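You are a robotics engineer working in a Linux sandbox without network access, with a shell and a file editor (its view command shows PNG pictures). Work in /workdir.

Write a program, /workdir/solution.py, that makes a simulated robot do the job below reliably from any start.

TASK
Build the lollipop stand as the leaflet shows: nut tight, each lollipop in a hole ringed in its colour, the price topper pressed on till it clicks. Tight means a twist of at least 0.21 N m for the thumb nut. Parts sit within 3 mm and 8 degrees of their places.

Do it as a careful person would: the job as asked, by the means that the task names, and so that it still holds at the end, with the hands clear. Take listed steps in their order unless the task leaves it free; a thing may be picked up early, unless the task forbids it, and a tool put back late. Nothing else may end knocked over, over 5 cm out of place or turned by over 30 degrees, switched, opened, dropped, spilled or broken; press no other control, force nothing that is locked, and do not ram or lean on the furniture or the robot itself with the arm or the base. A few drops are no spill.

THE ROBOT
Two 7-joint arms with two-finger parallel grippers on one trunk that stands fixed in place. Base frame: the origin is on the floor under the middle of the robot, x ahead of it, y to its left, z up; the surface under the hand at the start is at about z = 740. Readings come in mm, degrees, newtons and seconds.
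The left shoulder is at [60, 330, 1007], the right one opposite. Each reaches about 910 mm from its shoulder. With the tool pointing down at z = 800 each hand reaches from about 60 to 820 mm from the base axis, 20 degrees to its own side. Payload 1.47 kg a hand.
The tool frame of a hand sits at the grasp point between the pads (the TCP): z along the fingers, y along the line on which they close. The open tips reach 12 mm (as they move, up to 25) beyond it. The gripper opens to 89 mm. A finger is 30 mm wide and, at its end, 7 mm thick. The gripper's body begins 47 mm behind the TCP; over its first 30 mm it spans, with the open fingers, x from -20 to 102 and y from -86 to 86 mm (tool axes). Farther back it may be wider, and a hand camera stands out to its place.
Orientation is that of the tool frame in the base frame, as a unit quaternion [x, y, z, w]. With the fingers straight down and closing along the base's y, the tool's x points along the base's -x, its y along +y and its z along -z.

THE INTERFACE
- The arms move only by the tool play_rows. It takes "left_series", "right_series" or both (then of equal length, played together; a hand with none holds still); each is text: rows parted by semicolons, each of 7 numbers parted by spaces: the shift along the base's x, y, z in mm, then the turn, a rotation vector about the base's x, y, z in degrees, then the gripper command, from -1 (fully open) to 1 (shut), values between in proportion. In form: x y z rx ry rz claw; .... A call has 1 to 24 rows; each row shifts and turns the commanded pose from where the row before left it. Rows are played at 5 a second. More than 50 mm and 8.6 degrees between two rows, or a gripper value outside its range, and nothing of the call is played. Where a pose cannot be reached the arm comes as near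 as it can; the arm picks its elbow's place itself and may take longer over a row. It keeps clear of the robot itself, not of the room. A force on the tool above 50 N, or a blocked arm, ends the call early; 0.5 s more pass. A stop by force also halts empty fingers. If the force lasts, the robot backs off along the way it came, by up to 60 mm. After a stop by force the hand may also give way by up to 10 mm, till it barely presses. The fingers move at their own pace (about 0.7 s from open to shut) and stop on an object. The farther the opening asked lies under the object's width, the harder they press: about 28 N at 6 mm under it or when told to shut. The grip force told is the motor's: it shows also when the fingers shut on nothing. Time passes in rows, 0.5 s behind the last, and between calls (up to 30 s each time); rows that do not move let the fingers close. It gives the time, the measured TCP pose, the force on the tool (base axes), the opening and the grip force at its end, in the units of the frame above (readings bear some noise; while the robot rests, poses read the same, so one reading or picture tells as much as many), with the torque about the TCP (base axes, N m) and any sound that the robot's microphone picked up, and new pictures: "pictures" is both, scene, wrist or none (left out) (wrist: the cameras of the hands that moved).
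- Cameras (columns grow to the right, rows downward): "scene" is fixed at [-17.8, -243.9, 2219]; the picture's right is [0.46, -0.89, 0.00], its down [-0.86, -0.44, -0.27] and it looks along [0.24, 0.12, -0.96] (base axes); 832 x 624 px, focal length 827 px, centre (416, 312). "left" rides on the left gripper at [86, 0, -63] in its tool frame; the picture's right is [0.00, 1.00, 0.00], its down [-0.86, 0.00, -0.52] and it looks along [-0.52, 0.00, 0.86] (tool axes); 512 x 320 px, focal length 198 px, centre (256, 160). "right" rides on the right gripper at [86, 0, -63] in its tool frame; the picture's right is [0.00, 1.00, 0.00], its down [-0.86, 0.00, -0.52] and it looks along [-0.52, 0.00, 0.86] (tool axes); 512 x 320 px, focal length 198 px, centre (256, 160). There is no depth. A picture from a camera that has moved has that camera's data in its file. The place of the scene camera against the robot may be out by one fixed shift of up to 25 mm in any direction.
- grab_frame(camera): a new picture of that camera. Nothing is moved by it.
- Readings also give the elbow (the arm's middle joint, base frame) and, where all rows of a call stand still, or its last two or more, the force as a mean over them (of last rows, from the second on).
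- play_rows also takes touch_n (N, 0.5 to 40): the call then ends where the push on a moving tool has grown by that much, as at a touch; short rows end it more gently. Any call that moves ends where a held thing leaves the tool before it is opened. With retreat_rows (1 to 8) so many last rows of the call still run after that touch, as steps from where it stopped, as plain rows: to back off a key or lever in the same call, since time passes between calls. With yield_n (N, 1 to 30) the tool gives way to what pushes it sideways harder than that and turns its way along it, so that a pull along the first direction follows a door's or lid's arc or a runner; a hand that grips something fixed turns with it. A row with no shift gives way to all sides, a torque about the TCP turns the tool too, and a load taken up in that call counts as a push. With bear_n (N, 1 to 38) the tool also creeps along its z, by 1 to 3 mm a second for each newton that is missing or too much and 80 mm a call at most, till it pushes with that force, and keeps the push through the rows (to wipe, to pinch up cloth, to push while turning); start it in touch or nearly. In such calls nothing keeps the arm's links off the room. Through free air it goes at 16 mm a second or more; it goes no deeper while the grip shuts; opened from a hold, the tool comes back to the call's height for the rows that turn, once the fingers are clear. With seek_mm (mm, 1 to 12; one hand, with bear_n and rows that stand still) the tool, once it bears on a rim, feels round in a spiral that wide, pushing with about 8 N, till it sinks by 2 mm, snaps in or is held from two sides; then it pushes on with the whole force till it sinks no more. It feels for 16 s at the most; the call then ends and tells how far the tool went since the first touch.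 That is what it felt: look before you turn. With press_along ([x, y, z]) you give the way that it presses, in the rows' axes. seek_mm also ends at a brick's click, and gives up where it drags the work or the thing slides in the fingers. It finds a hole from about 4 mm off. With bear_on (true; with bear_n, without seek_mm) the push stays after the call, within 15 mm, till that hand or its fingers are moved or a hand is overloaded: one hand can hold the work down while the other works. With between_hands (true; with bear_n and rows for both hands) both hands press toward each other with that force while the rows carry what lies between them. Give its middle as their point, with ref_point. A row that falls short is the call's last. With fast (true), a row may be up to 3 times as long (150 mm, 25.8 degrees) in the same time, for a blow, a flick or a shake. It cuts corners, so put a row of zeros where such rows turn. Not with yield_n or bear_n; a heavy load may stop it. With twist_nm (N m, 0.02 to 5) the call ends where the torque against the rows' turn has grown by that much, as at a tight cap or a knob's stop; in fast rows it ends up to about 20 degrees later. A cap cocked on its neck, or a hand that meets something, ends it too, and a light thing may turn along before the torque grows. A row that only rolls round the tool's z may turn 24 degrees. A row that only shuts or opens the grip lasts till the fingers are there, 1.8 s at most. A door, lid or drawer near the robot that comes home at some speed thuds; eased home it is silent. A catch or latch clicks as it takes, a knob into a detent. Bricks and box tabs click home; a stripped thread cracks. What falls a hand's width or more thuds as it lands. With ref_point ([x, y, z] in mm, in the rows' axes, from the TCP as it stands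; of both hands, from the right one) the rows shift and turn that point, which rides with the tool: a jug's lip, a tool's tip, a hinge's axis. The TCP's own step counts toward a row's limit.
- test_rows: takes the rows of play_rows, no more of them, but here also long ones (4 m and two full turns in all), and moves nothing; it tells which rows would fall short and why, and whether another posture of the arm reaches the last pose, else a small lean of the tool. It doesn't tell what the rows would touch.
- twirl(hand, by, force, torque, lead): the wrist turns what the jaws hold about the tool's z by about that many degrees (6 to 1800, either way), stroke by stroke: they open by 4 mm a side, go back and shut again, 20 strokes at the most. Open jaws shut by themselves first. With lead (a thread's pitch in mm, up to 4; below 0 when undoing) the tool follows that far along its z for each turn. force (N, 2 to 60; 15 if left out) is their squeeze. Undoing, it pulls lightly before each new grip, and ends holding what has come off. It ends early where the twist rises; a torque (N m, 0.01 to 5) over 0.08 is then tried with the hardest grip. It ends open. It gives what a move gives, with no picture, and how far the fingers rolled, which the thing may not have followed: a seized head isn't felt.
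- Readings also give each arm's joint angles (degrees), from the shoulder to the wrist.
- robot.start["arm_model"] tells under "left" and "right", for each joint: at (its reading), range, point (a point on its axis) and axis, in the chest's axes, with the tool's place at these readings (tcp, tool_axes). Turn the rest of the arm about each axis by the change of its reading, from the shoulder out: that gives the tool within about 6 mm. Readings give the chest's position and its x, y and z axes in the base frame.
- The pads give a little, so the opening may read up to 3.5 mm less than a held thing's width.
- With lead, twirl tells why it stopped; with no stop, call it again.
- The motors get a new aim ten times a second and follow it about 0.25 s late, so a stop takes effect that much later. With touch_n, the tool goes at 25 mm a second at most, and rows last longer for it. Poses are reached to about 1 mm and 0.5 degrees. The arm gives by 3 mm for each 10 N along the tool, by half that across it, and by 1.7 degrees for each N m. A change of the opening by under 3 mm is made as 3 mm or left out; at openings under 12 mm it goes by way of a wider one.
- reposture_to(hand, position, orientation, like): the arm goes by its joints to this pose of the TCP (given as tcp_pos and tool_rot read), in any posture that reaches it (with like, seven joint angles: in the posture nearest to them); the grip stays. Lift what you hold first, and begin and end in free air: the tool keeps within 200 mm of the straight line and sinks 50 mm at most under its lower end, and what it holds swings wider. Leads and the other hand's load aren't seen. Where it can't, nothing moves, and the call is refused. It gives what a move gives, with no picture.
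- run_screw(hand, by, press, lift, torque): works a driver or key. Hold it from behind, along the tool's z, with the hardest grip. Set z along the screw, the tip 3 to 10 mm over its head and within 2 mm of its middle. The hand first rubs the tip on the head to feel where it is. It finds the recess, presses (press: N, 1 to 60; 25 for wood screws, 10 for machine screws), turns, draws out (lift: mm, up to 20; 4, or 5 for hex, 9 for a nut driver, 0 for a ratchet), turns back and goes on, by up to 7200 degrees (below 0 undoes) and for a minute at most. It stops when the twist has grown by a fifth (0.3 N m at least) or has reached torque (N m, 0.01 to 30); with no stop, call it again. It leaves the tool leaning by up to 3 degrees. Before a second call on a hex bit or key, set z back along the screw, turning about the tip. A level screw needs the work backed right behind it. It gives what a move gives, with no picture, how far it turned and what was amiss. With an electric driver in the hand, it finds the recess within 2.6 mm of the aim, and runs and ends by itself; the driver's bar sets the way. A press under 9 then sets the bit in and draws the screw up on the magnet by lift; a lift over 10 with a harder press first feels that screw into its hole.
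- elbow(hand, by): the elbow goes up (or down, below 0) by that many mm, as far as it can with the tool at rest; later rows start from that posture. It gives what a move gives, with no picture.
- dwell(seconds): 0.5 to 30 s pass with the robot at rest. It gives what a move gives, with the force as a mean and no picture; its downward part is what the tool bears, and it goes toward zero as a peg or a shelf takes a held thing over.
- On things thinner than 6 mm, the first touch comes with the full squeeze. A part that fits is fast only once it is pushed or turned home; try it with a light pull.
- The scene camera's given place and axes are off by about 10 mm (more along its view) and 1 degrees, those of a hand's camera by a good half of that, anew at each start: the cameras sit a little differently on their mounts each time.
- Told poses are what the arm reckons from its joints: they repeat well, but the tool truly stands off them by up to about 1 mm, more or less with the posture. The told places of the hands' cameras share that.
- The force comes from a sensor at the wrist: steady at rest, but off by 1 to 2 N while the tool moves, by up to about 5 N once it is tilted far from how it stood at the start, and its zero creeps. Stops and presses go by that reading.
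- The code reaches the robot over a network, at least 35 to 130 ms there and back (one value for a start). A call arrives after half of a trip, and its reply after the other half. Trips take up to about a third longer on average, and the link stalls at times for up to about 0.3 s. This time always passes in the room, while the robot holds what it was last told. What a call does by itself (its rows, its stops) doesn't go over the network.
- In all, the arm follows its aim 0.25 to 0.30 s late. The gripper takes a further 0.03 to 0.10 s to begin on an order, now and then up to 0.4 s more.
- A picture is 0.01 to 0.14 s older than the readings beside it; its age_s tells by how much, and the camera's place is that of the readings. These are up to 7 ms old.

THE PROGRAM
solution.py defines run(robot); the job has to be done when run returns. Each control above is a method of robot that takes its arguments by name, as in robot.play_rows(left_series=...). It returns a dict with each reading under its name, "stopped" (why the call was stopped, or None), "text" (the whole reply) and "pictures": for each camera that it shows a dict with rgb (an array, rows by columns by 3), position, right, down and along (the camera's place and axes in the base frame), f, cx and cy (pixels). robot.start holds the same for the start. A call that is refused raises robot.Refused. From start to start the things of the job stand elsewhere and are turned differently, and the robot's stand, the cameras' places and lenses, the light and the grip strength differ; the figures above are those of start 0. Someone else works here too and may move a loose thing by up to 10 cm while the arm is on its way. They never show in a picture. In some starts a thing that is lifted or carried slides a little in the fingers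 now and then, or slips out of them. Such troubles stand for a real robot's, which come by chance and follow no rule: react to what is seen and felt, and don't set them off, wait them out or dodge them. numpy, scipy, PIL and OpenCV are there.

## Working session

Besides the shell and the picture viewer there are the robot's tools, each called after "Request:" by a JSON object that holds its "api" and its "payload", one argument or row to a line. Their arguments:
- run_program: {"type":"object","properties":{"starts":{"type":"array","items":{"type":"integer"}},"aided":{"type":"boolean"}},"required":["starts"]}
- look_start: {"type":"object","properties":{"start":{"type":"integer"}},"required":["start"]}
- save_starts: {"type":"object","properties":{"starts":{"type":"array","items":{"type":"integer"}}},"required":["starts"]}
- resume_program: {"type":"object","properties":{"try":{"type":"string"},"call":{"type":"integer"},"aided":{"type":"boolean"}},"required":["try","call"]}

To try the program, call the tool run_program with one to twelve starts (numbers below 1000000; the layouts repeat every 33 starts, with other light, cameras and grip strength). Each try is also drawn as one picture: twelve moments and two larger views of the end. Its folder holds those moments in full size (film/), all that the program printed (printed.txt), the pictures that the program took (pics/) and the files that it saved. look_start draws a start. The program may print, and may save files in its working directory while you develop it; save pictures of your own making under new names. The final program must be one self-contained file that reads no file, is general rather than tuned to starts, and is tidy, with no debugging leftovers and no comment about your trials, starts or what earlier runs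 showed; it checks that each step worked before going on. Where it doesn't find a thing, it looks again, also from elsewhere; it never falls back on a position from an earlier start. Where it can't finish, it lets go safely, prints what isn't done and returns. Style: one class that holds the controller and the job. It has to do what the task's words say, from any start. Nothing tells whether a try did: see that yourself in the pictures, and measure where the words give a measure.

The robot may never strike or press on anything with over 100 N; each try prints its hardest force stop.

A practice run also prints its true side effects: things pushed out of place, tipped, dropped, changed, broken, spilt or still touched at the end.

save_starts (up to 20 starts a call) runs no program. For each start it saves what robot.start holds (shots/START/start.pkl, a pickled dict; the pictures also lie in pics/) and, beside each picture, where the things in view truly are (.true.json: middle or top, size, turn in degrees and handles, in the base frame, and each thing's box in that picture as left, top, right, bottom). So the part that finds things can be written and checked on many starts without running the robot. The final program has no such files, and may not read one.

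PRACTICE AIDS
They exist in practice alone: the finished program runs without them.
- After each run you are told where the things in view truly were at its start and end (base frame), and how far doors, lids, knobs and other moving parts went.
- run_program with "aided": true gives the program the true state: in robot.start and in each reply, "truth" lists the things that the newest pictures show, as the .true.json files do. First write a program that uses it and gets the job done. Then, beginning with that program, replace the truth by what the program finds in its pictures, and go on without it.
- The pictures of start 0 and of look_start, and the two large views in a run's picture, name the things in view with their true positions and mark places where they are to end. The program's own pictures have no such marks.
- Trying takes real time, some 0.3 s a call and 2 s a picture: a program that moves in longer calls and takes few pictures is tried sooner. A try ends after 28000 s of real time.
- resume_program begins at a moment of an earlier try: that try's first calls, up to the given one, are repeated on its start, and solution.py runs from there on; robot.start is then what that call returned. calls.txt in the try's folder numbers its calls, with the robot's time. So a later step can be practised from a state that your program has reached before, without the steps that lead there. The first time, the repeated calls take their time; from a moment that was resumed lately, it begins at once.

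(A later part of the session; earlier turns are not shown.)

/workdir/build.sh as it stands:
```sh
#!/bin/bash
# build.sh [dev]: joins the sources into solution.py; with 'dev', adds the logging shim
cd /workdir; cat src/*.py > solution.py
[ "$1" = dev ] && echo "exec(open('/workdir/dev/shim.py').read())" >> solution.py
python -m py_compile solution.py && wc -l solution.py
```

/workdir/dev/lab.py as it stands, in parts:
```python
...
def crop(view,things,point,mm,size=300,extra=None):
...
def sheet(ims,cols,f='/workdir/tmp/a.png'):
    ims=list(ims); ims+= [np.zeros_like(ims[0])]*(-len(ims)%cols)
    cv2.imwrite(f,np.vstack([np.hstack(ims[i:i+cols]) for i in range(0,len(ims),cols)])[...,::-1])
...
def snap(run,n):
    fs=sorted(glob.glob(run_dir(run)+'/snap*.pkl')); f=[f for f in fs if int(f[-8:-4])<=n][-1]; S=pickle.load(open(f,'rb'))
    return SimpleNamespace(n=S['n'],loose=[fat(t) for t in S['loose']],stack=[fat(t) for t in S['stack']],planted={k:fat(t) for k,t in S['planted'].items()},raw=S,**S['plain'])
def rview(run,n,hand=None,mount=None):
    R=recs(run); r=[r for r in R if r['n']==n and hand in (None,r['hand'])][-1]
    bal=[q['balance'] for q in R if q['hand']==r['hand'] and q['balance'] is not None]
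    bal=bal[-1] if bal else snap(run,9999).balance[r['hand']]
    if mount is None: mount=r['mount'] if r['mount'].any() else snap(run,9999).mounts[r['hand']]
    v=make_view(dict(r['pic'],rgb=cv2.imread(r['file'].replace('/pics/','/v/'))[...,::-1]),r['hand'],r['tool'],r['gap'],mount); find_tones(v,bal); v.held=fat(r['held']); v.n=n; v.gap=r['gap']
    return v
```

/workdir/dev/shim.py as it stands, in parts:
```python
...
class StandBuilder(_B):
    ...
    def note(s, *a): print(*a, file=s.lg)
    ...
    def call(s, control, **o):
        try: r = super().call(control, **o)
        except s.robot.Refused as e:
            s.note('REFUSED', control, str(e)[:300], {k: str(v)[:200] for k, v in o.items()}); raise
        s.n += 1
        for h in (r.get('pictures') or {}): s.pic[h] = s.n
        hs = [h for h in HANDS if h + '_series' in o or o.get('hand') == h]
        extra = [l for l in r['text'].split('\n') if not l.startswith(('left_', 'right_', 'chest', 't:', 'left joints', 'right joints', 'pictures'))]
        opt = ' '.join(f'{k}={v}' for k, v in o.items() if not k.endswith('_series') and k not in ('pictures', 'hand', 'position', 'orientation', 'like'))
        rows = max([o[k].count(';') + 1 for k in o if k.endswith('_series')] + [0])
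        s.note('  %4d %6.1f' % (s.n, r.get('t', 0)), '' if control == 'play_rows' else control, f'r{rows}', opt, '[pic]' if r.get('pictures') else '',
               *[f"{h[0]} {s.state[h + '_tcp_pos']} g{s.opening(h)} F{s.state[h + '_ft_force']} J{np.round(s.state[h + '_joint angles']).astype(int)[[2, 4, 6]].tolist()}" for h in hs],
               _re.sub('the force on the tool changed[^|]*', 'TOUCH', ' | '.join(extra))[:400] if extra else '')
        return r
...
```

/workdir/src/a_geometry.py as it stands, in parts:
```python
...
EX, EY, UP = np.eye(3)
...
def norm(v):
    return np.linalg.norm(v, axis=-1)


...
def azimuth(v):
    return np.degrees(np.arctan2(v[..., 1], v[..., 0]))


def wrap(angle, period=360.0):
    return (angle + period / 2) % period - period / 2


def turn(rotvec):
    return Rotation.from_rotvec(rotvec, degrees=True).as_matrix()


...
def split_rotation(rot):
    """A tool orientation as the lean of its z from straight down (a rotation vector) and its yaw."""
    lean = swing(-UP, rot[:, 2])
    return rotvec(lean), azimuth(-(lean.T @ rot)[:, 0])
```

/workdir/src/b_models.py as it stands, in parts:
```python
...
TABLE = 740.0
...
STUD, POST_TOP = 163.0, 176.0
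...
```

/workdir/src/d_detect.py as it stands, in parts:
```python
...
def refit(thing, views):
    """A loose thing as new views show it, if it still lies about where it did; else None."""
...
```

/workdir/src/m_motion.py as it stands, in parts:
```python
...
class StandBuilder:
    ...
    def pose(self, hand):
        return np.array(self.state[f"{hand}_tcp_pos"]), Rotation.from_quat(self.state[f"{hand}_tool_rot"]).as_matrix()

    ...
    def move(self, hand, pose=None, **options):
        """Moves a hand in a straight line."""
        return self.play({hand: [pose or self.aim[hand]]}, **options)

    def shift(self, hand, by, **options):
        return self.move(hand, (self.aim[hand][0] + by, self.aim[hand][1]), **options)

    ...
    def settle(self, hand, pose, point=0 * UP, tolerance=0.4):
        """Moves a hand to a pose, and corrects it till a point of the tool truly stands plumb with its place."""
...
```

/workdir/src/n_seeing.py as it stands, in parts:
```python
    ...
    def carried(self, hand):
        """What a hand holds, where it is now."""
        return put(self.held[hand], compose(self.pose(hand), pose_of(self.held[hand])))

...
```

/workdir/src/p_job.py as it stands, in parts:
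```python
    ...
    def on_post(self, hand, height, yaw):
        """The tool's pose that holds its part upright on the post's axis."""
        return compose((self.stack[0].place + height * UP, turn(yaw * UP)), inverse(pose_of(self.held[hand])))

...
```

View /workdir/tmp/a.png

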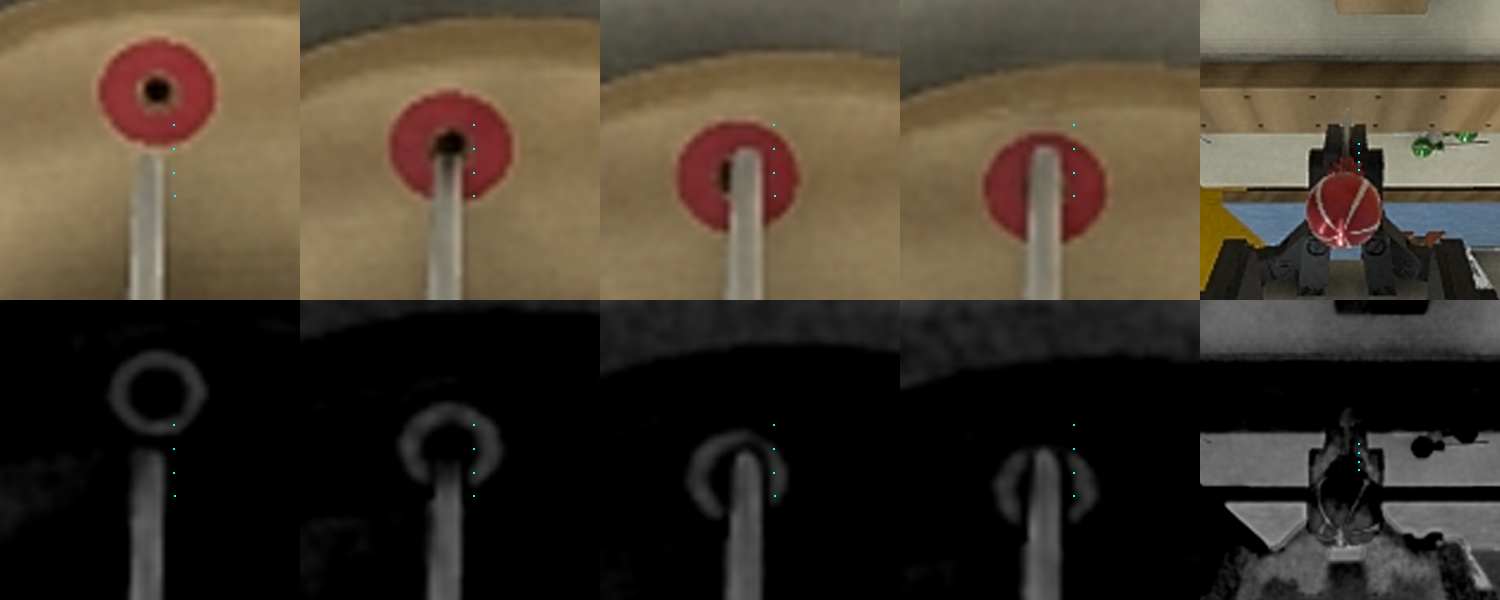

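```bash
cd /workdir && sed -e 's/the force on the tool changed.*/TOUCH/' runs/016_start34/log.txt > tmp/l.txt; grep -n '^#\|=>\|!!' tmp/l.txt | grep -v check_stand | cut -c1-200 | sed -n 1,70p; grep -A14 'lower left 102' tmp/l.txt | tail -15 | cut -c1-160; grep -B3 -A22 'pick small tier' tmp/l.txt | sed -n 1,20p | cut -c1-160
```

```text
1:# survey @0
9:   => survey missing [] mounts {'left': array([-2.4, -2.9,  2.9,  0.5,  0.1,  0.3]), 'right': array([ 3.1,  1.7, -3. , -0.2, -0.1, -0.1])}
33:# thread spacer 16 (35,39) @7
34:## sight_stand left @7
46:   => sight_stand foot[470.4  49.9 740. ] yaw89.5 s0.97 foot[470.4  49.9 740. ] yaw89.5 s0.97 [-2.4 -3.5  2.7  0.4  0.1  0.4] cpu0.6
47:## pick spacer[610.3 329.  740. ] yaw0.0 s0.94 grasp(left [603.8 317.8 770.5] lean[ 30.3 -17.5   0. ] yaw60 o50 w29.7 c0.0) @18
56:   => pick ['spacer[ 7.6 -0.  31.4] yaw-115.3 s0.54'] cpu0.1
61:## lower left 16 0.0 @28
69:   => lower ['spacer[ 7.6 -0.  31.4] yaw-115.3 s0.54'] cpu0.0
74:# thread large tier 38 (30,34) @37
75:## sight_stand left @37
76:   => sight_stand foot[470.9  51.5 740. ] yaw89.5 s0.97 foot[470.9  51.5 740. ] yaw89.5 s0.97 [-2.4 -3.5  2.7  0.4  0.1  0.4] cpu0.0
77:## relocate topper[394.5 115.8 752.1] az-180 el-6 s0.63 (left,right) @37
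78:### pick topper[394.5 115.8 752.1] az-180 el-6 s0.63 grasp(right [384.6 115.7 768.7] lean[  0.1 -12.    0. ] yaw-180 o44 w25.0 c0.2) @37
89:   => pick ['topper[ 6.9  0.  18.3] az180 el-6 s0.65'] cpu0.1
90:### lay_down right (left,right) @47
97:   => lay_down [] cpu0.2
98:   => relocate [] cpu0.5
99:## pick large tier[445.5 304.8 740. ] yaw89.2 s0.91 grasp(left [439.9 295.2 788.6] lean[ 26. -15.   0.] yaw60 o50 w32.0 c0.0) @53
110:   => pick ['large tier[15.1 -0.  47.5] yaw147.3 s0.69'] cpu0.2
115:## lower left 38 89.5 @65
123:   => lower ['large tier[15.1 -0.  47.5] yaw147.3 s0.69'] cpu0.0
128:# thread spacer 80 (22,28) @74
129:## sight_stand left @74
130:   => sight_stand foot[470.8  51.2 740. ] yaw89.5 s0.97 large tier[470.8  51.2 778. ] yaw90.0 s0.69 [-2.4 -3.5  2.7  0.4  0.1  0.4] cpu0.0
131:## pick spacer[610.6  67.5 740. ] yaw-0.0 s0.94 grasp(left [615.8  61.4 770.2] lean[16.9 14.1  0. ] yaw130 o50 w29.7 c0.1) @74
139:   => pick ['spacer[ 7.5 -0.  29.2] yaw-52.3 s0.75'] cpu0.2
144:## lower left 80 0.0 @83
153:   => lower ['spacer[ 7.5 -0.  29.2] yaw-52.3 s0.75'] cpu0.1
158:# thread small tier 102 (0,-12,12) @93
159:## sight_stand left @93
160:   => sight_stand foot[469.2  50.7 740. ] yaw89.5 s0.97 large tier[469.2  50.7 778. ] yaw89.9 s0.69 [-2.4 -3.5  2.7  0.4  0.1  0.4] cpu0.0
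161:## pick small tier[411.5 514.5 740. ] yaw70.2 s0.86 grasp(left [411.5 514.5 784.3] lean[0. 0. 0.] yaw160 o50 w32.0 c0.1) @93
169:   => pick ['small tier[-0.2  0.  44.3] yaw-89.9 s0.67'] cpu0.1
174:## lower left 102 89.5 @102
266:!! SETBACK the small tier does not go down the post
267:# recover @193
270:## lay_down left @195
277:   => lay_down [] cpu0.2
280:## survey @203
293:   => survey missing [] mounts {'left': array([-2.4, -3.5,  2.7,  0.4,  0.1,  0.4]), 'right': array([ 3.2,  1.7, -3. , -0.2, -0.1, -0.1])}
314:# thread small tier 102 (0,-12,12) @215
315:## sight_stand left @215
316:   => sight_stand foot[469.9  49.5 740. ] yaw89.5 s0.97 large tier[469.9  49.5 778. ] yaw89.4 s0.69 [-2.4 -3.5  2.7  0.4  0.1  0.4] cpu0.0
317:## pick small tier[527.  298.5 740. ] yaw45.2 s0.87 grasp(left [527.  298.5 784.3] lean[0. 0. 0.] yaw80 o50 w32.0 c0.1) @215
328:   => pick ['small tier[-0.9 -0.  44.4] yaw-145.3 s0.73'] cpu0.2
333:## lower left 102 89.5 @227
435:!! SETBACK the small tier does not go down the post
436:# recover @328
439:## lay_down left @330
446:   => lay_down [] cpu0.2
450:## survey @339
463:   => survey missing [] mounts {'left': array([-2.4, -3.5,  2.7,  0.4,  0.1,  0.4]), 'right': array([ 3.2,  1.7, -3. , -0.2, -0.1, -0.1])}
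484:# thread small tier 102 (0,-12,12) @351
485:## sight_stand left @351
486:   => sight_stand foot[469.9  49.4 740. ] yaw89.5 s0.97 large tier[469.9  49.4 778. ] yaw89.5 s0.69 [-2.4 -3.5  2.7  0.4  0.1  0.4] cpu0.0
487:## pick small tier[529.  299.7 740. ] yaw50.6 s0.86 grasp(left [529.  299.7 784.3] lean[0. 0. 0.] yaw80 o50 w32.0 c0.1) @351
496:!! SETBACK the fingers did not close on the small tier
497:# recover @359
504:## survey @365
517:   => survey missing [] mounts {'left': array([-2.4, -3.5,  2.7,  0.4,  0.1,  0.4]), 'right': array([ 3.2,  1.7, -3. , -0.2, -0.1, -0.1])}
538:# thread small tier 102 (0,-12,12) @377
539:## sight_stand left @377
540:   => sight_stand foot[470.   49.4 740. ] yaw89.5 s0.97 large tier[470.   49.4 778. ] yaw89.5 s0.69 [-2.4 -3.5  2.7  0.4  0.1  0.4] cpu0.0
541:## pick small tier[457.1 314.7 740. ] yaw50.7 s0.87 grasp(left [457.1 314.7 784.3] lean[0. 0. 0.] yaw130 o50 w32.0 c0.1) @377
552:   => pick ['small tier[-0.1  0.  43.1] yaw-100.6 s0.78'] cpu0.2
557:## lower left 102 89.5 @389
565:   => lower ['small tier[-0.1  0.  43.1] yaw-100.6 s0.78'] cpu0.0
570:# thread collar 140 (0,-10,10) @398
571:## sight_stand left @398
## lower left 102 89.5 @389
   390  863.3  r3   l [468.1, 49.7, 960.4] g31.3 F[0.0, 0.5, -0.4] J[89, 40, -5] 
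   391  864.3  r2   l [469.3, 49.5, 960.9] g31.3 F[0.0, 0.5, -0.5] J[90, 40, -5] 
   392  865.9  r5 touch_n=4  l [469.4, 49.5, 950.9] g31.3 F[-0.1, 0.3, -0.3] J[90, 41, -6] 
   393  867.9  r7 touch_n=4  l [469.9, 49.9, 920.0] g31.3 F[0.0, 0.4, -0.6] J[94, 43, -7] 
   394  870.0  r7 touch_n=4  l [469.5, 49.4, 900.7] g31.3 F[-0.1, 0.3, -0.6] J[96, 44, -8] 
   395  871.0  r2 touch_n=4  l [469.3, 49.6, 891.0] g31.3 F[-0.3, 0.2, -0.6] J[97, 45, -8] 
   396  872.5  r6 touch_n=4  l [469.4, 49.8, 885.0] g31.3 F[-0.2, 0.3, 0.8] J[98, 46, -8] stopped in row 5 (left hand): TOUCH
   => lower ['small tier[-0.1  0.  43.1] yaw-100.6 s0.78'] cpu0.0
   397  873.5  r1   l [469.4, 49.8, 885.0] g49.6 F[-0.1, 0.5, 0.8] J[98, 46, -8] 
   398  875.1  r5  [pic] l [469.1, 49.4, 961.5] g49.6 F[-0.2, 0.4, 0.5] J[90, 39, -4] 
## check_stand left @398
   => check_stand small tier[469.9  49.7 842. ] yaw90.0 s0.78 cpu0.0
# thread collar 140 (0,-10,10) @398
## sight_stand left @398
# thread small tier 102 (0,-12,12) @93
## sight_stand left @93
   => sight_stand foot[469.2  50.7 740. ] yaw89.5 s0.97 large tier[469.2  50.7 778. ] yaw89.9 s0.69 [-2.4 -3.5  2.7  0.4  0.1  0.4] cpu0.0
## pick small tier[411.5 514.5 740. ] yaw70.2 s0.86 grasp(left [411.5 514.5 784.3] lean[0. 0. 0.] yaw160 o50 w32.0 c0.1) @93
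    94  217.7  r12  [pic] l [411.7, 513.3, 859.3] g50.3 F[0.0, 0.2, 0.1] J[-11, -1, -46] 
    95  219.5  r2  [pic] l [410.7, 514.4, 859.1] g50.3 F[0.0, 0.1, 0.3] J[-11, -1, -47] 
    96  220.4  r1   l [409.7, 514.7, 816.6] g50.3 F[0.3, -0.2, -0.3] J[-11, 1, -48] 
    97  222.4  r7 touch_n=5  l [409.7, 514.5, 784.1] g50.3 F[0.1, 0.1, 0.3] J[-11, 3, -50] 
    98  223.8  r2  [pic] l [409.7, 514.5, 784.3] g32.0 F[0.1, 0.1, 0.5] J[-11, 3, -50] 
    99  224.8  r2   l [409.0, 515.0, 796.5] g32.0 F[0.0, 0.1, -1.4] J[-11, 2, -49] 
   100  226.1  r3   l [409.1, 514.5, 859.3] g32.0 F[-0.1, -0.3, -1.3] J[-12, -1, -47] 
   => pick ['small tier[-0.2  0.  44.3] yaw-89.9 s0.67'] cpu0.1
   101  230.1  r16  [pic] l [467.8, 50.5, 975.0] g32.0 F[0.1, 0.0, -1.4] J[29, -3, 36] 
   102  231.1  r2  [pic] l [467.9, 50.7, 975.0] g32.0 F[0.0, 0.0, -1.3] J[29, -3, 36] 
## check_stand left @102
   => check_stand large tier[469.9  49.9 778. ] yaw89.9 s0.69 cpu0.0
## lower left 102 89.5 @102
   103  232.4  r3   l [468.9, 50.0, 963.6] g32.0 F[0.1, 0.0, -1.1] J[29, -3, 36] 
   104  233.4  r2   l [468.9, 49.9, 963.7] g32.0 F[-0.1, -0.1, -1.1] J[29, -3, 36] 
   105  234.4  r2   l [470.0, 49.6, 963.1] g32.0 F[-0.2, 0.0, -1.2] J[29, -3, 36] 
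```

```bash
cd /workdir && cat > tmp/v3.py <<'E'
exec(open('/workdir/dev/lab.py').read())
A=[]
for run,n,kind in [('016_start42',18,'spacer'),('016_start42',21,'spacer'),('016_start42',57,'spacer'),('016_start42',60,'spacer'),('016_start42',114,'nut'),('016_start42',117,'nut'),('016_start42',96,'collar'),('016_start42',99,'collar')]:
    v=rview(run,n,'left'); S=snap(run,n); t=min([t for t in S.loose if t.kind==kind],key=lambda t:norm(t.place-v.tool[0]))
    r=refit(t,[v]); print(n,t.place,r and (r.place-t.place,r.support),v.tool[1][:,0])
    A.append(crop(v,[r or t],t.place+10*UP,35,375))
sheet(A,4)
E
python tmp/v3.py
```

```text
18 [302.47 699.37 740.  ] (array([ 0.6 ,  0.26, -0.  ]), np.float64(0.9827586206896551)) [ 0.63 -0.52 -0.57]
21 [302.47 699.37 740.  ] (array([ 3.38, -2.64,  0.  ]), np.float64(0.4166666666666667)) [ 0.63 -0.52 -0.57]
57 [678.12 529.67 740.  ] (array([ 0.25, -0.15, -0.  ]), np.float64(0.9482758620689655)) [ 0.01  0.93 -0.37]
60 [678.12 529.67 740.  ] (array([ 0.84,  4.75, -0.  ]), np.float64(0.7297297297297297)) [ 0.01  0.93 -0.37]
114 [410.95 -40.64 740.  ] (array([-1.5 , -1.65, -0.  ]), np.float64(0.7941176470588235)) [ 0.86 -0.52  0.  ]
117 [410.95 -40.64 740.  ] (array([ 0.18, -3.15,  0.  ]), np.float64(0.5625)) [ 0.86 -0.52  0.  ]
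96 [408.84 294.36 739.99] (array([ 1.12, -0.62, -0.  ]), np.float64(0.9791666666666666)) [ 0.98  0.18 -0.  ]
99 [408.84 294.36 739.99] (array([ 1.79, -1.04, -0.  ]), np.float64(1.0)) [0.98 0.18 0.  ]
```

View /workdir/tmp/a.png

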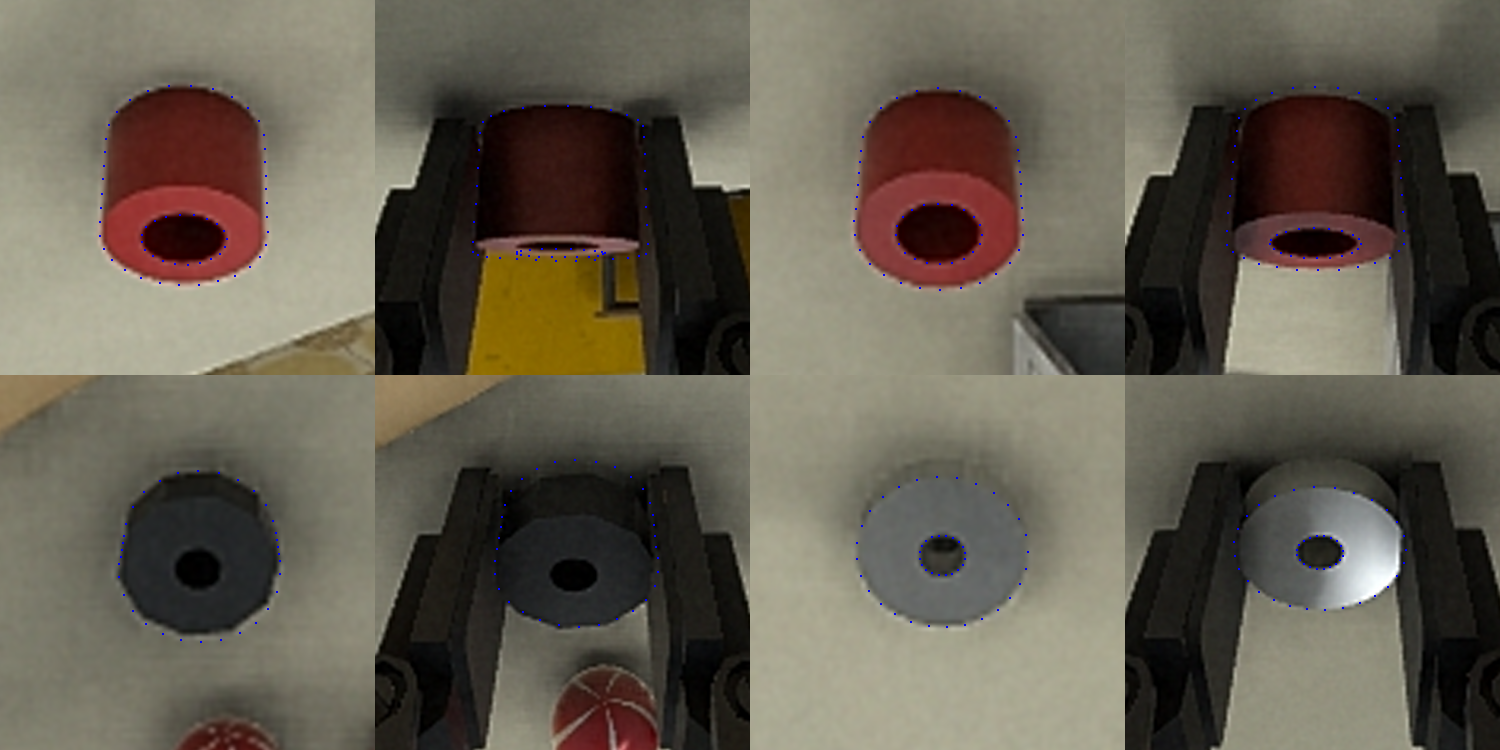

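```bash
cd /workdir && python - <<'E'
s=open('dev/shim.py').read()
s=s.replace("""F{s.state[h + '_ft_force']} J""","""F{s.state[h + '_ft_force']}{(' M' + str(s.state[h + '_moment'])) if len(o) > 2 else ''} J""")
open('dev/shim.py','w').write(s)
E
cat > dev/patch.py <<'E'
def _lower(s, hand, seat, yaw):
    held = s.held[hand]
    def hh(tag): s.note('>>', tag, 'h %.1f' % (s.carried(hand).place[2] - TABLE), 'xy', s.carried(hand).place[:2], 'yaw %.1f' % wrap(azimuth(s.carried(hand).rot[:, 0]) - yaw), 'lean', split_rotation(s.pose(hand)[1])[0])
    s.settle(hand, s.on_post(hand, POST_TOP + 3, yaw), held.place)
    s.shift(hand, -11 * UP, step=2, touch_n=4); s.shift(hand, -31 * UP, step=5, touch_n=4); hh('top')
    for off, side, mode in ((0, 1.0, 'yield'), (3.5, 0, 'yield'), (-3.5, 0, 'yield'), (3.5, 0, 'seek'), (-3.5, 0, 'seek'), (6, 0, 'seek'), (6, 0, 'turn'), (-9, 0, 'turn')):
        p = s.on_post(hand, 137, yaw + off); s.settle(hand, (p[0] + side * EX, p[1]), held.place)
        st = s.shift(hand, -28 * UP, step=2.5, touch_n=4); hh(f'off {off} {side} stopped {bool(st)}')
        if st:
            try:
                if mode == 'yield': s.move(hand, rest=10, bear_n=5, yield_n=1, press_along=[0, 0, -1])
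                elif mode == 'seek': s.move(hand, rest=3, bear_n=5, seek_mm=2, press_along=[0, 0, -1])
                else:
                    p = s.aim[hand]; s.move(hand, (p[0], turn(-off * 1.6 * UP) @ p[1]), sweep=0.7, bear_n=3, twist_nm=0.1, press_along=[0, 0, -1])
            except s.robot.Refused as e: pass
            hh(mode)
        s.aim[hand] = s.pose(hand)
        s.shift(hand, (137 - s.carried(hand).place[2] + TABLE) * UP, step=5, touch_n=12); hh('up')
    raise RuntimeError('end')
StandBuilder.lower = _lower
E
echo "016_start34 215" > dev/resume.txt; sed -n 213,217p runs/016_start34/calls.txt; grep -E '^ +21[4-6] ' runs/016_start34/log.txt | cut -c1-80; ./build.sh dev
```

```text
213 461.9 s play_rows
214 463.7 s play_rows
215 466.1 s play_rows
216 471.4 s play_rows
217 472.2 s play_rows
   214  463.7  r5  [pic] l [448.1, 240.3, 1010.1] g88.7 F[-1.0, -0.3, -0.3] J[57
   215  466.1  r5  [pic] l [448.9, 419.7, 1009.9] g88.7 F[-1.1, -0.2, -0.2] J[44
   216  471.4  r7   r [339.6, -460.7, 1030.5] g88.7 F[0.4, 0.2, -0.7] J[-35, -23
1806 solution.py
```

Request:
{"api": "resume_program", "payload": {
  "try": "016_start34",
  "call": 215
}}

```text
start 34: the program ran to its end; ended at 581 s after 56 calls; force stops 0; side effects: lolly small is still touched; picture: runs/017_start34/film.png
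truly, at the start (base frame, mm): stand foot middle [470.0, 50.0, 828.0], turned -90.0 degrees; large tier middle [445.0, 305.0, 761.0], turned -91.0 degrees; small tier middle [411.0, 514.0, 759.0], turned -110.0 degrees; spacer middle [610.0, 329.0, 751.0], turned -5.0 degrees; spacer middle [610.0, 67.0, 751.0], turned -63.0 degrees; collar middle [539.0, 441.0, 744.0], turned 34.0 degrees; red lollipop middle [294.0, -199.0, 748.0], turned -110.0 degrees; red lollipop middle [629.0, -197.0, 748.0], turned 101.0 degrees; red lollipop middle [391.0, -223.0, 748.0], turned -126.0 degrees; red lollipop middle [583.0, -103.0, 748.0], turned -51.0 degrees; green lollipop middle [303.0, -252.0, 748.0], turned 108.0 degrees; green lollipop middle [455.0, -100.0, 748.0], turned -157.0 degrees; green lollipop middle [428.0, -388.0, 769.0], turned -17.0 degrees; green lollipop middle [334.0, -140.0, 748.0], turned -111.0 degrees; yellow lollipop middle [599.0, -460.0, 748.0], turned -46.0 degrees; yellow lollipop middle [615.0, -272.0, 748.0], turned 69.0 degrees
truly, at the end (base frame, mm): stand foot middle [470.0, 50.0, 828.0], turned -90.0 degrees; large tier middle [470.0, 50.0, 799.0], turned -91.0 degrees; small tier middle [470.0, 49.0, 896.0], turned -86.0 degrees; collar middle [539.0, 441.0, 744.0], turned 34.0 degrees; red lollipop middle [294.0, -199.0, 748.0], turned -110.0 degrees; red lollipop middle [629.0, -197.0, 748.0], turned 101.0 degrees; red lollipop middle [391.0, -223.0, 748.0], turned -126.0 degrees; red lollipop middle [583.0, -103.0, 748.0], turned -51.0 degrees; green lollipop middle [303.0, -252.0, 748.0], turned 108.0 degrees; green lollipop middle [455.0, -100.0, 748.0], turned -157.0 degrees; green lollipop middle [428.0, -388.0, 769.0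], turned -17.0 degrees; green lollipop middle [334.0, -140.0, 748.0], turned -111.0 degrees; yellow lollipop middle [599.0, -460.0, 748.0], turned -46.0 degrees; yellow lollipop middle [615.0, -272.0, 748.0], turned 69.0 degrees; yellow lollipop middle [302.0, -409.0, 748.0], turned -125.0 degrees; yellow lollipop middle [542.0, -460.0, 748.0], turned 130.0 degrees
Traceback (most recent call last):
  File "<string>", line 91, in run
  File "solution.py", line 1796, in build
    self.persist(lambda: len(self.stack) >= count, self.thread, *part)
    ~~~~~~~~~~~~^^^^^^^^^^^^^^^^^^^^^^^^^^^^^^^^^^^^^^^^^^^^^^^^^^^^^^
  File "solution.py", line 1786, in persist
    step(*arguments)
    ~~~~^^^^^^^^^^^^
  File "<string>", line 74, in g
  File "solution.py", line 1579, in thread
    self.lower(hand, seat, yaw)
    ~~~~~~~~~~^^^^^^^^^^^^^^^^^
  File "<string>", line 19, in _lower
RuntimeError: end

calls 271 t 581.1 cpu 3 stack 4 planted 0 tight False clicked False
```

```bash
cd /workdir && sed -n '/lower left/,$p' runs/017_start34/log.txt | grep -v '  r[123]   l' | cut -c1-260 | sed 's/press_along=\[0, 0, -1\]//; s/ J\[[^]]*\]//' | head -60
```

```text
(no output)
```

```bash
cd /workdir && tail -n +18 runs/017_start34/log.txt | grep -v '  r[123]   l' | cut -c1-300 | sed 's/press_along=\[0, 0, -1\]//; s/ J\[[^]]*\]//' | head -58
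```

```text
## check_stand left @227
   => check_stand large tier[469.6  50.  778. ] yaw89.5 s0.69 cpu0.0
   230  493.3  r6 touch_n=4  l [469.7, 49.8, 953.0] g31.3 F[-0.6, 0.5, -0.7] M[-0.07, -0.08, -0.02] 
   231  495.3  r7 touch_n=4  l [469.5, 49.3, 922.1] g31.3 F[-0.4, 0.3, -0.7] M[-0.06, -0.06, -0.02] 
>> top h 137.4 xy [469.  50.] yaw -0.1 lean [0.2 0.  0. ]
   236  502.3  r12 touch_n=4  l [470.4, 49.7, 900.1] g31.3 F[-0.9, 0.3, -1.1] M[-0.04, -0.07, -0.02] stopped in row 12 (left hand): TOUCH
>> off 0 1.0 stopped True h 115.4 xy [469.9  50.4] yaw -0.1 lean [0.2 0.  0. ]
   237  505.1  r11 bear_n=5 yield_n=1   l [470.3, 49.9, 886.8] g31.3 F[-3.7, 1.7, 6.2] M[-0.08, -0.07, 0.0] 
>> yield h 102.1 xy [469.9  50.5] yaw 0.0 lean [0. 0. 0.]
   238  507.1  r7 touch_n=12  l [470.4, 49.7, 919.6] g31.3 F[-0.4, 0.5, -0.7] M[-0.07, -0.05, -0.03] 
>> up h 134.9 xy [470.   50.3] yaw -0.1 lean [0. 0. 0.]
   240  510.5  r12 touch_n=4  l [470.0, 49.8, 903.3] g31.3 F[-0.4, 0.4, -0.7] M[-0.06, -0.06, -0.01] stopped in row 9 (left hand): TOUCH
>> off 3.5 0 stopped True h 118.6 xy [469.5  50.8] yaw 3.5 lean [0.5 0.  0. ]
   241  513.3  r11 bear_n=5 yield_n=1   l [470.2, 49.7, 896.2] g31.3 F[0.1, 0.5, 0.5] M[-0.12, -0.09, -0.04] 
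>> yield h 111.5 xy [469.3  50.7] yaw 3.4 lean [0.5 0.5 0. ]
   242  515.1  r6 touch_n=12  l [469.7, 49.9, 921.2] g31.3 F[-0.6, 0.5, -0.9] M[-0.08, -0.07, -0.02] 
>> up h 136.5 xy [468.9  51. ] yaw 3.4 lean [0.6 0.5 0. ]
   244  518.0  r12 touch_n=4  l [470.0, 49.9, 910.5] g31.3 F[-0.4, 1.0, -1.0] M[0.0, -0.07, -0.02] stopped in row 7 (left hand): TOUCH
>> off -3.5 0 stopped True h 125.8 xy [469.7  50.4] yaw -3.3 lean [-0.2 -0.1  0. ]
   245  520.8  r11 bear_n=5 yield_n=1   l [469.9, 50.1, 897.8] g31.3 F[0.0, 0.5, -0.7] M[-0.03, -0.07, -0.02] 
>> yield h 113.1 xy [469.6  50.6] yaw -3.3 lean [-0.2 -0.1  0. ]
   246  522.5  r5 touch_n=12  l [470.1, 50.2, 921.8] g31.3 F[-0.5, 0.2, -1.0] M[-0.03, -0.07, -0.02] 
>> up h 137.1 xy [469.8  50.7] yaw -3.3 lean [-0.2 -0.1  0. ]
   251  529.5  r12 touch_n=4  l [470.2, 49.8, 899.0] g31.3 F[-0.4, 0.0, -0.8] M[-0.07, -0.11, -0.02] stopped in row 12 (left hand): TOUCH
>> off 3.5 0 stopped True h 114.3 xy [469.5  50.6] yaw 3.2 lean [0.3 0.4 0. ]
   252  538.5  r4 bear_n=5 seek_mm=2   l [470.5, 50.4, 887.1] g31.3 F[-0.4, -0.2, 0.8] M[-0.02, -0.06, -0.02] the left tool went since the first touch: [0.1, 0.5, -0.1] | stopped in row 4 (left hand): it sank and bears again, or is held from two sides; the comma
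>> seek h 102.4 xy [469.9  51. ] yaw 1.5 lean [0.  0.3 0. ]
   253  540.5  r7 touch_n=12  l [470.4, 50.3, 921.6] g31.3 F[-0.4, 0.4, -1.0] M[-0.06, -0.05, -0.02] 
>> up h 136.9 xy [469.8  50.9] yaw 1.5 lean [0.  0.3 0. ]
   255  544.5  r12 touch_n=4  l [470.2, 49.9, 894.2] g31.3 F[-0.6, 3.2, 0.4] M[0.02, -0.05, 0.0] 
>> off -3.5 0 stopped False h 109.5 xy [469.6  50.5] yaw -3.2 lean [0.  0.3 0. ]
   256  546.3  r6 touch_n=12  l [470.2, 49.2, 921.2] g31.3 F[-0.6, 0.3, -0.9] M[-0.04, -0.07, -0.03] 
>> up h 136.5 xy [469.6  49.8] yaw -3.3 lean [0.  0.3 0. ]
   261  552.0  r12 touch_n=4  l [470.1, 49.8, 916.8] g31.3 F[-0.5, 0.3, 0.8] M[-0.03, -0.02, -0.04] stopped in row 4 (left hand): TOUCH
>> off 6 0 stopped True h 132.1 xy [469.9  50.5] yaw 5.7 lean [ 0.1 -0.3  0. ]
   262  562.9  r4 bear_n=5 seek_mm=2   l [470.0, 50.1, 886.9] g31.6 F[-0.6, 0.5, 1.2] M[-0.08, -0.07, -0.02] the left tool went since the first touch: [-0.1, 0.3, -29.7] | stopped in row 4 (left hand): it sank and bears again, or is held from two sides; the comm
>> seek h 102.2 xy [469.8  50.6] yaw 2.7 lean [-0.2 -0.3  0. ]
   263  564.9  r7 touch_n=12  l [469.5, 50.4, 921.9] g31.6 F[-0.4, 0.4, -1.0] M[-0.06, -0.04, -0.03] 
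>> up h 137.2 xy [469.3  50.9] yaw 2.7 lean [-0.2 -0.3  0. ]
   265  567.4  r12 touch_n=4  l [470.3, 50.1, 916.3] g31.6 F[-0.5, 0.7, 0.8] M[-0.03, -0.07, -0.03] stopped in row 5 (left hand): TOUCH
>> off 6 0 stopped True h 131.6 xy [469.7  50.7] yaw 5.8 lean [0.  0.1 0. ]
   266  571.1  r14 bear_n=3 twist_nm=0.1   l [470.0, 49.9, 905.4] g31.6 F[-0.4, 0.3, -0.8] M[-0.05, -0.08, -0.03] stopped in row 14 (left hand): the torque grew by the amount asked; the commanded pose is now the measured one
>> turn h 120.7 xy [469.5  50.6] yaw -3.3 lean [0.1 0.2 0. ]
   267  572.5  r4 touch_n=12  l [470.2, 49.9, 922.3] g31.6 F[-0.5, 0.5, -0.8] M[-0.07, -0.07, -0.03] 
>> up h 137.6 xy [469.7  50.6] yaw -3.3 lean [0.1 0.2 0. ]
   269  575.0  r12 touch_n=4  l [470.3, 49.6, 916.9] g31.6 F[-0.8, 0.8, 0.2] M[-0.02, -0.06, -0.02] stopped in row 5 (left hand): TOUCH
>> off -9 0 stopped True h 132.2 xy [469.8  50.5] yaw -8.5 lean [0.3 0.2 0. ]
   270  579.9  r21 bear_n=3 twist_nm=0.1   l [470.1, 49.9, 908.0] g31.6 F[-0.1, 0.2, -0.3] M[-0.08, -0.08, -0.05] stopped in row 21 (left hand): the torque grew by the amount asked; the commanded pose is now the measured one
>> turn h 123.3 xy [469.5  50.5] yaw 4.7 lean [0.  0.1 0. ]
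   271  581.1  r3 touch_n=12  l [469.9, 49.9, 922.2] g31.6 F[-0.4, 0.5, -0.9] M[-0.06, -0.05, -0.03] 
>> up h 137.5 xy [469.3  50.6] yaw 4.8 lean [0.2 0.2 0. ]
Traceback (most recent call last):
  File "<string>", line 91, in run
  File "solution.py", line 1796, in build
    self.persist(lambda: len(self.stack) >= count, self.thread, *part)
    ~~~~~~~~~~~~^^^^^^^^^^^^^^^^^^^^^^^^^^^^^^^^^^^^^^^^^^^^^^^^^^^^^^
  File "solution.py", line 1786, in persist
    step(*arguments)
```

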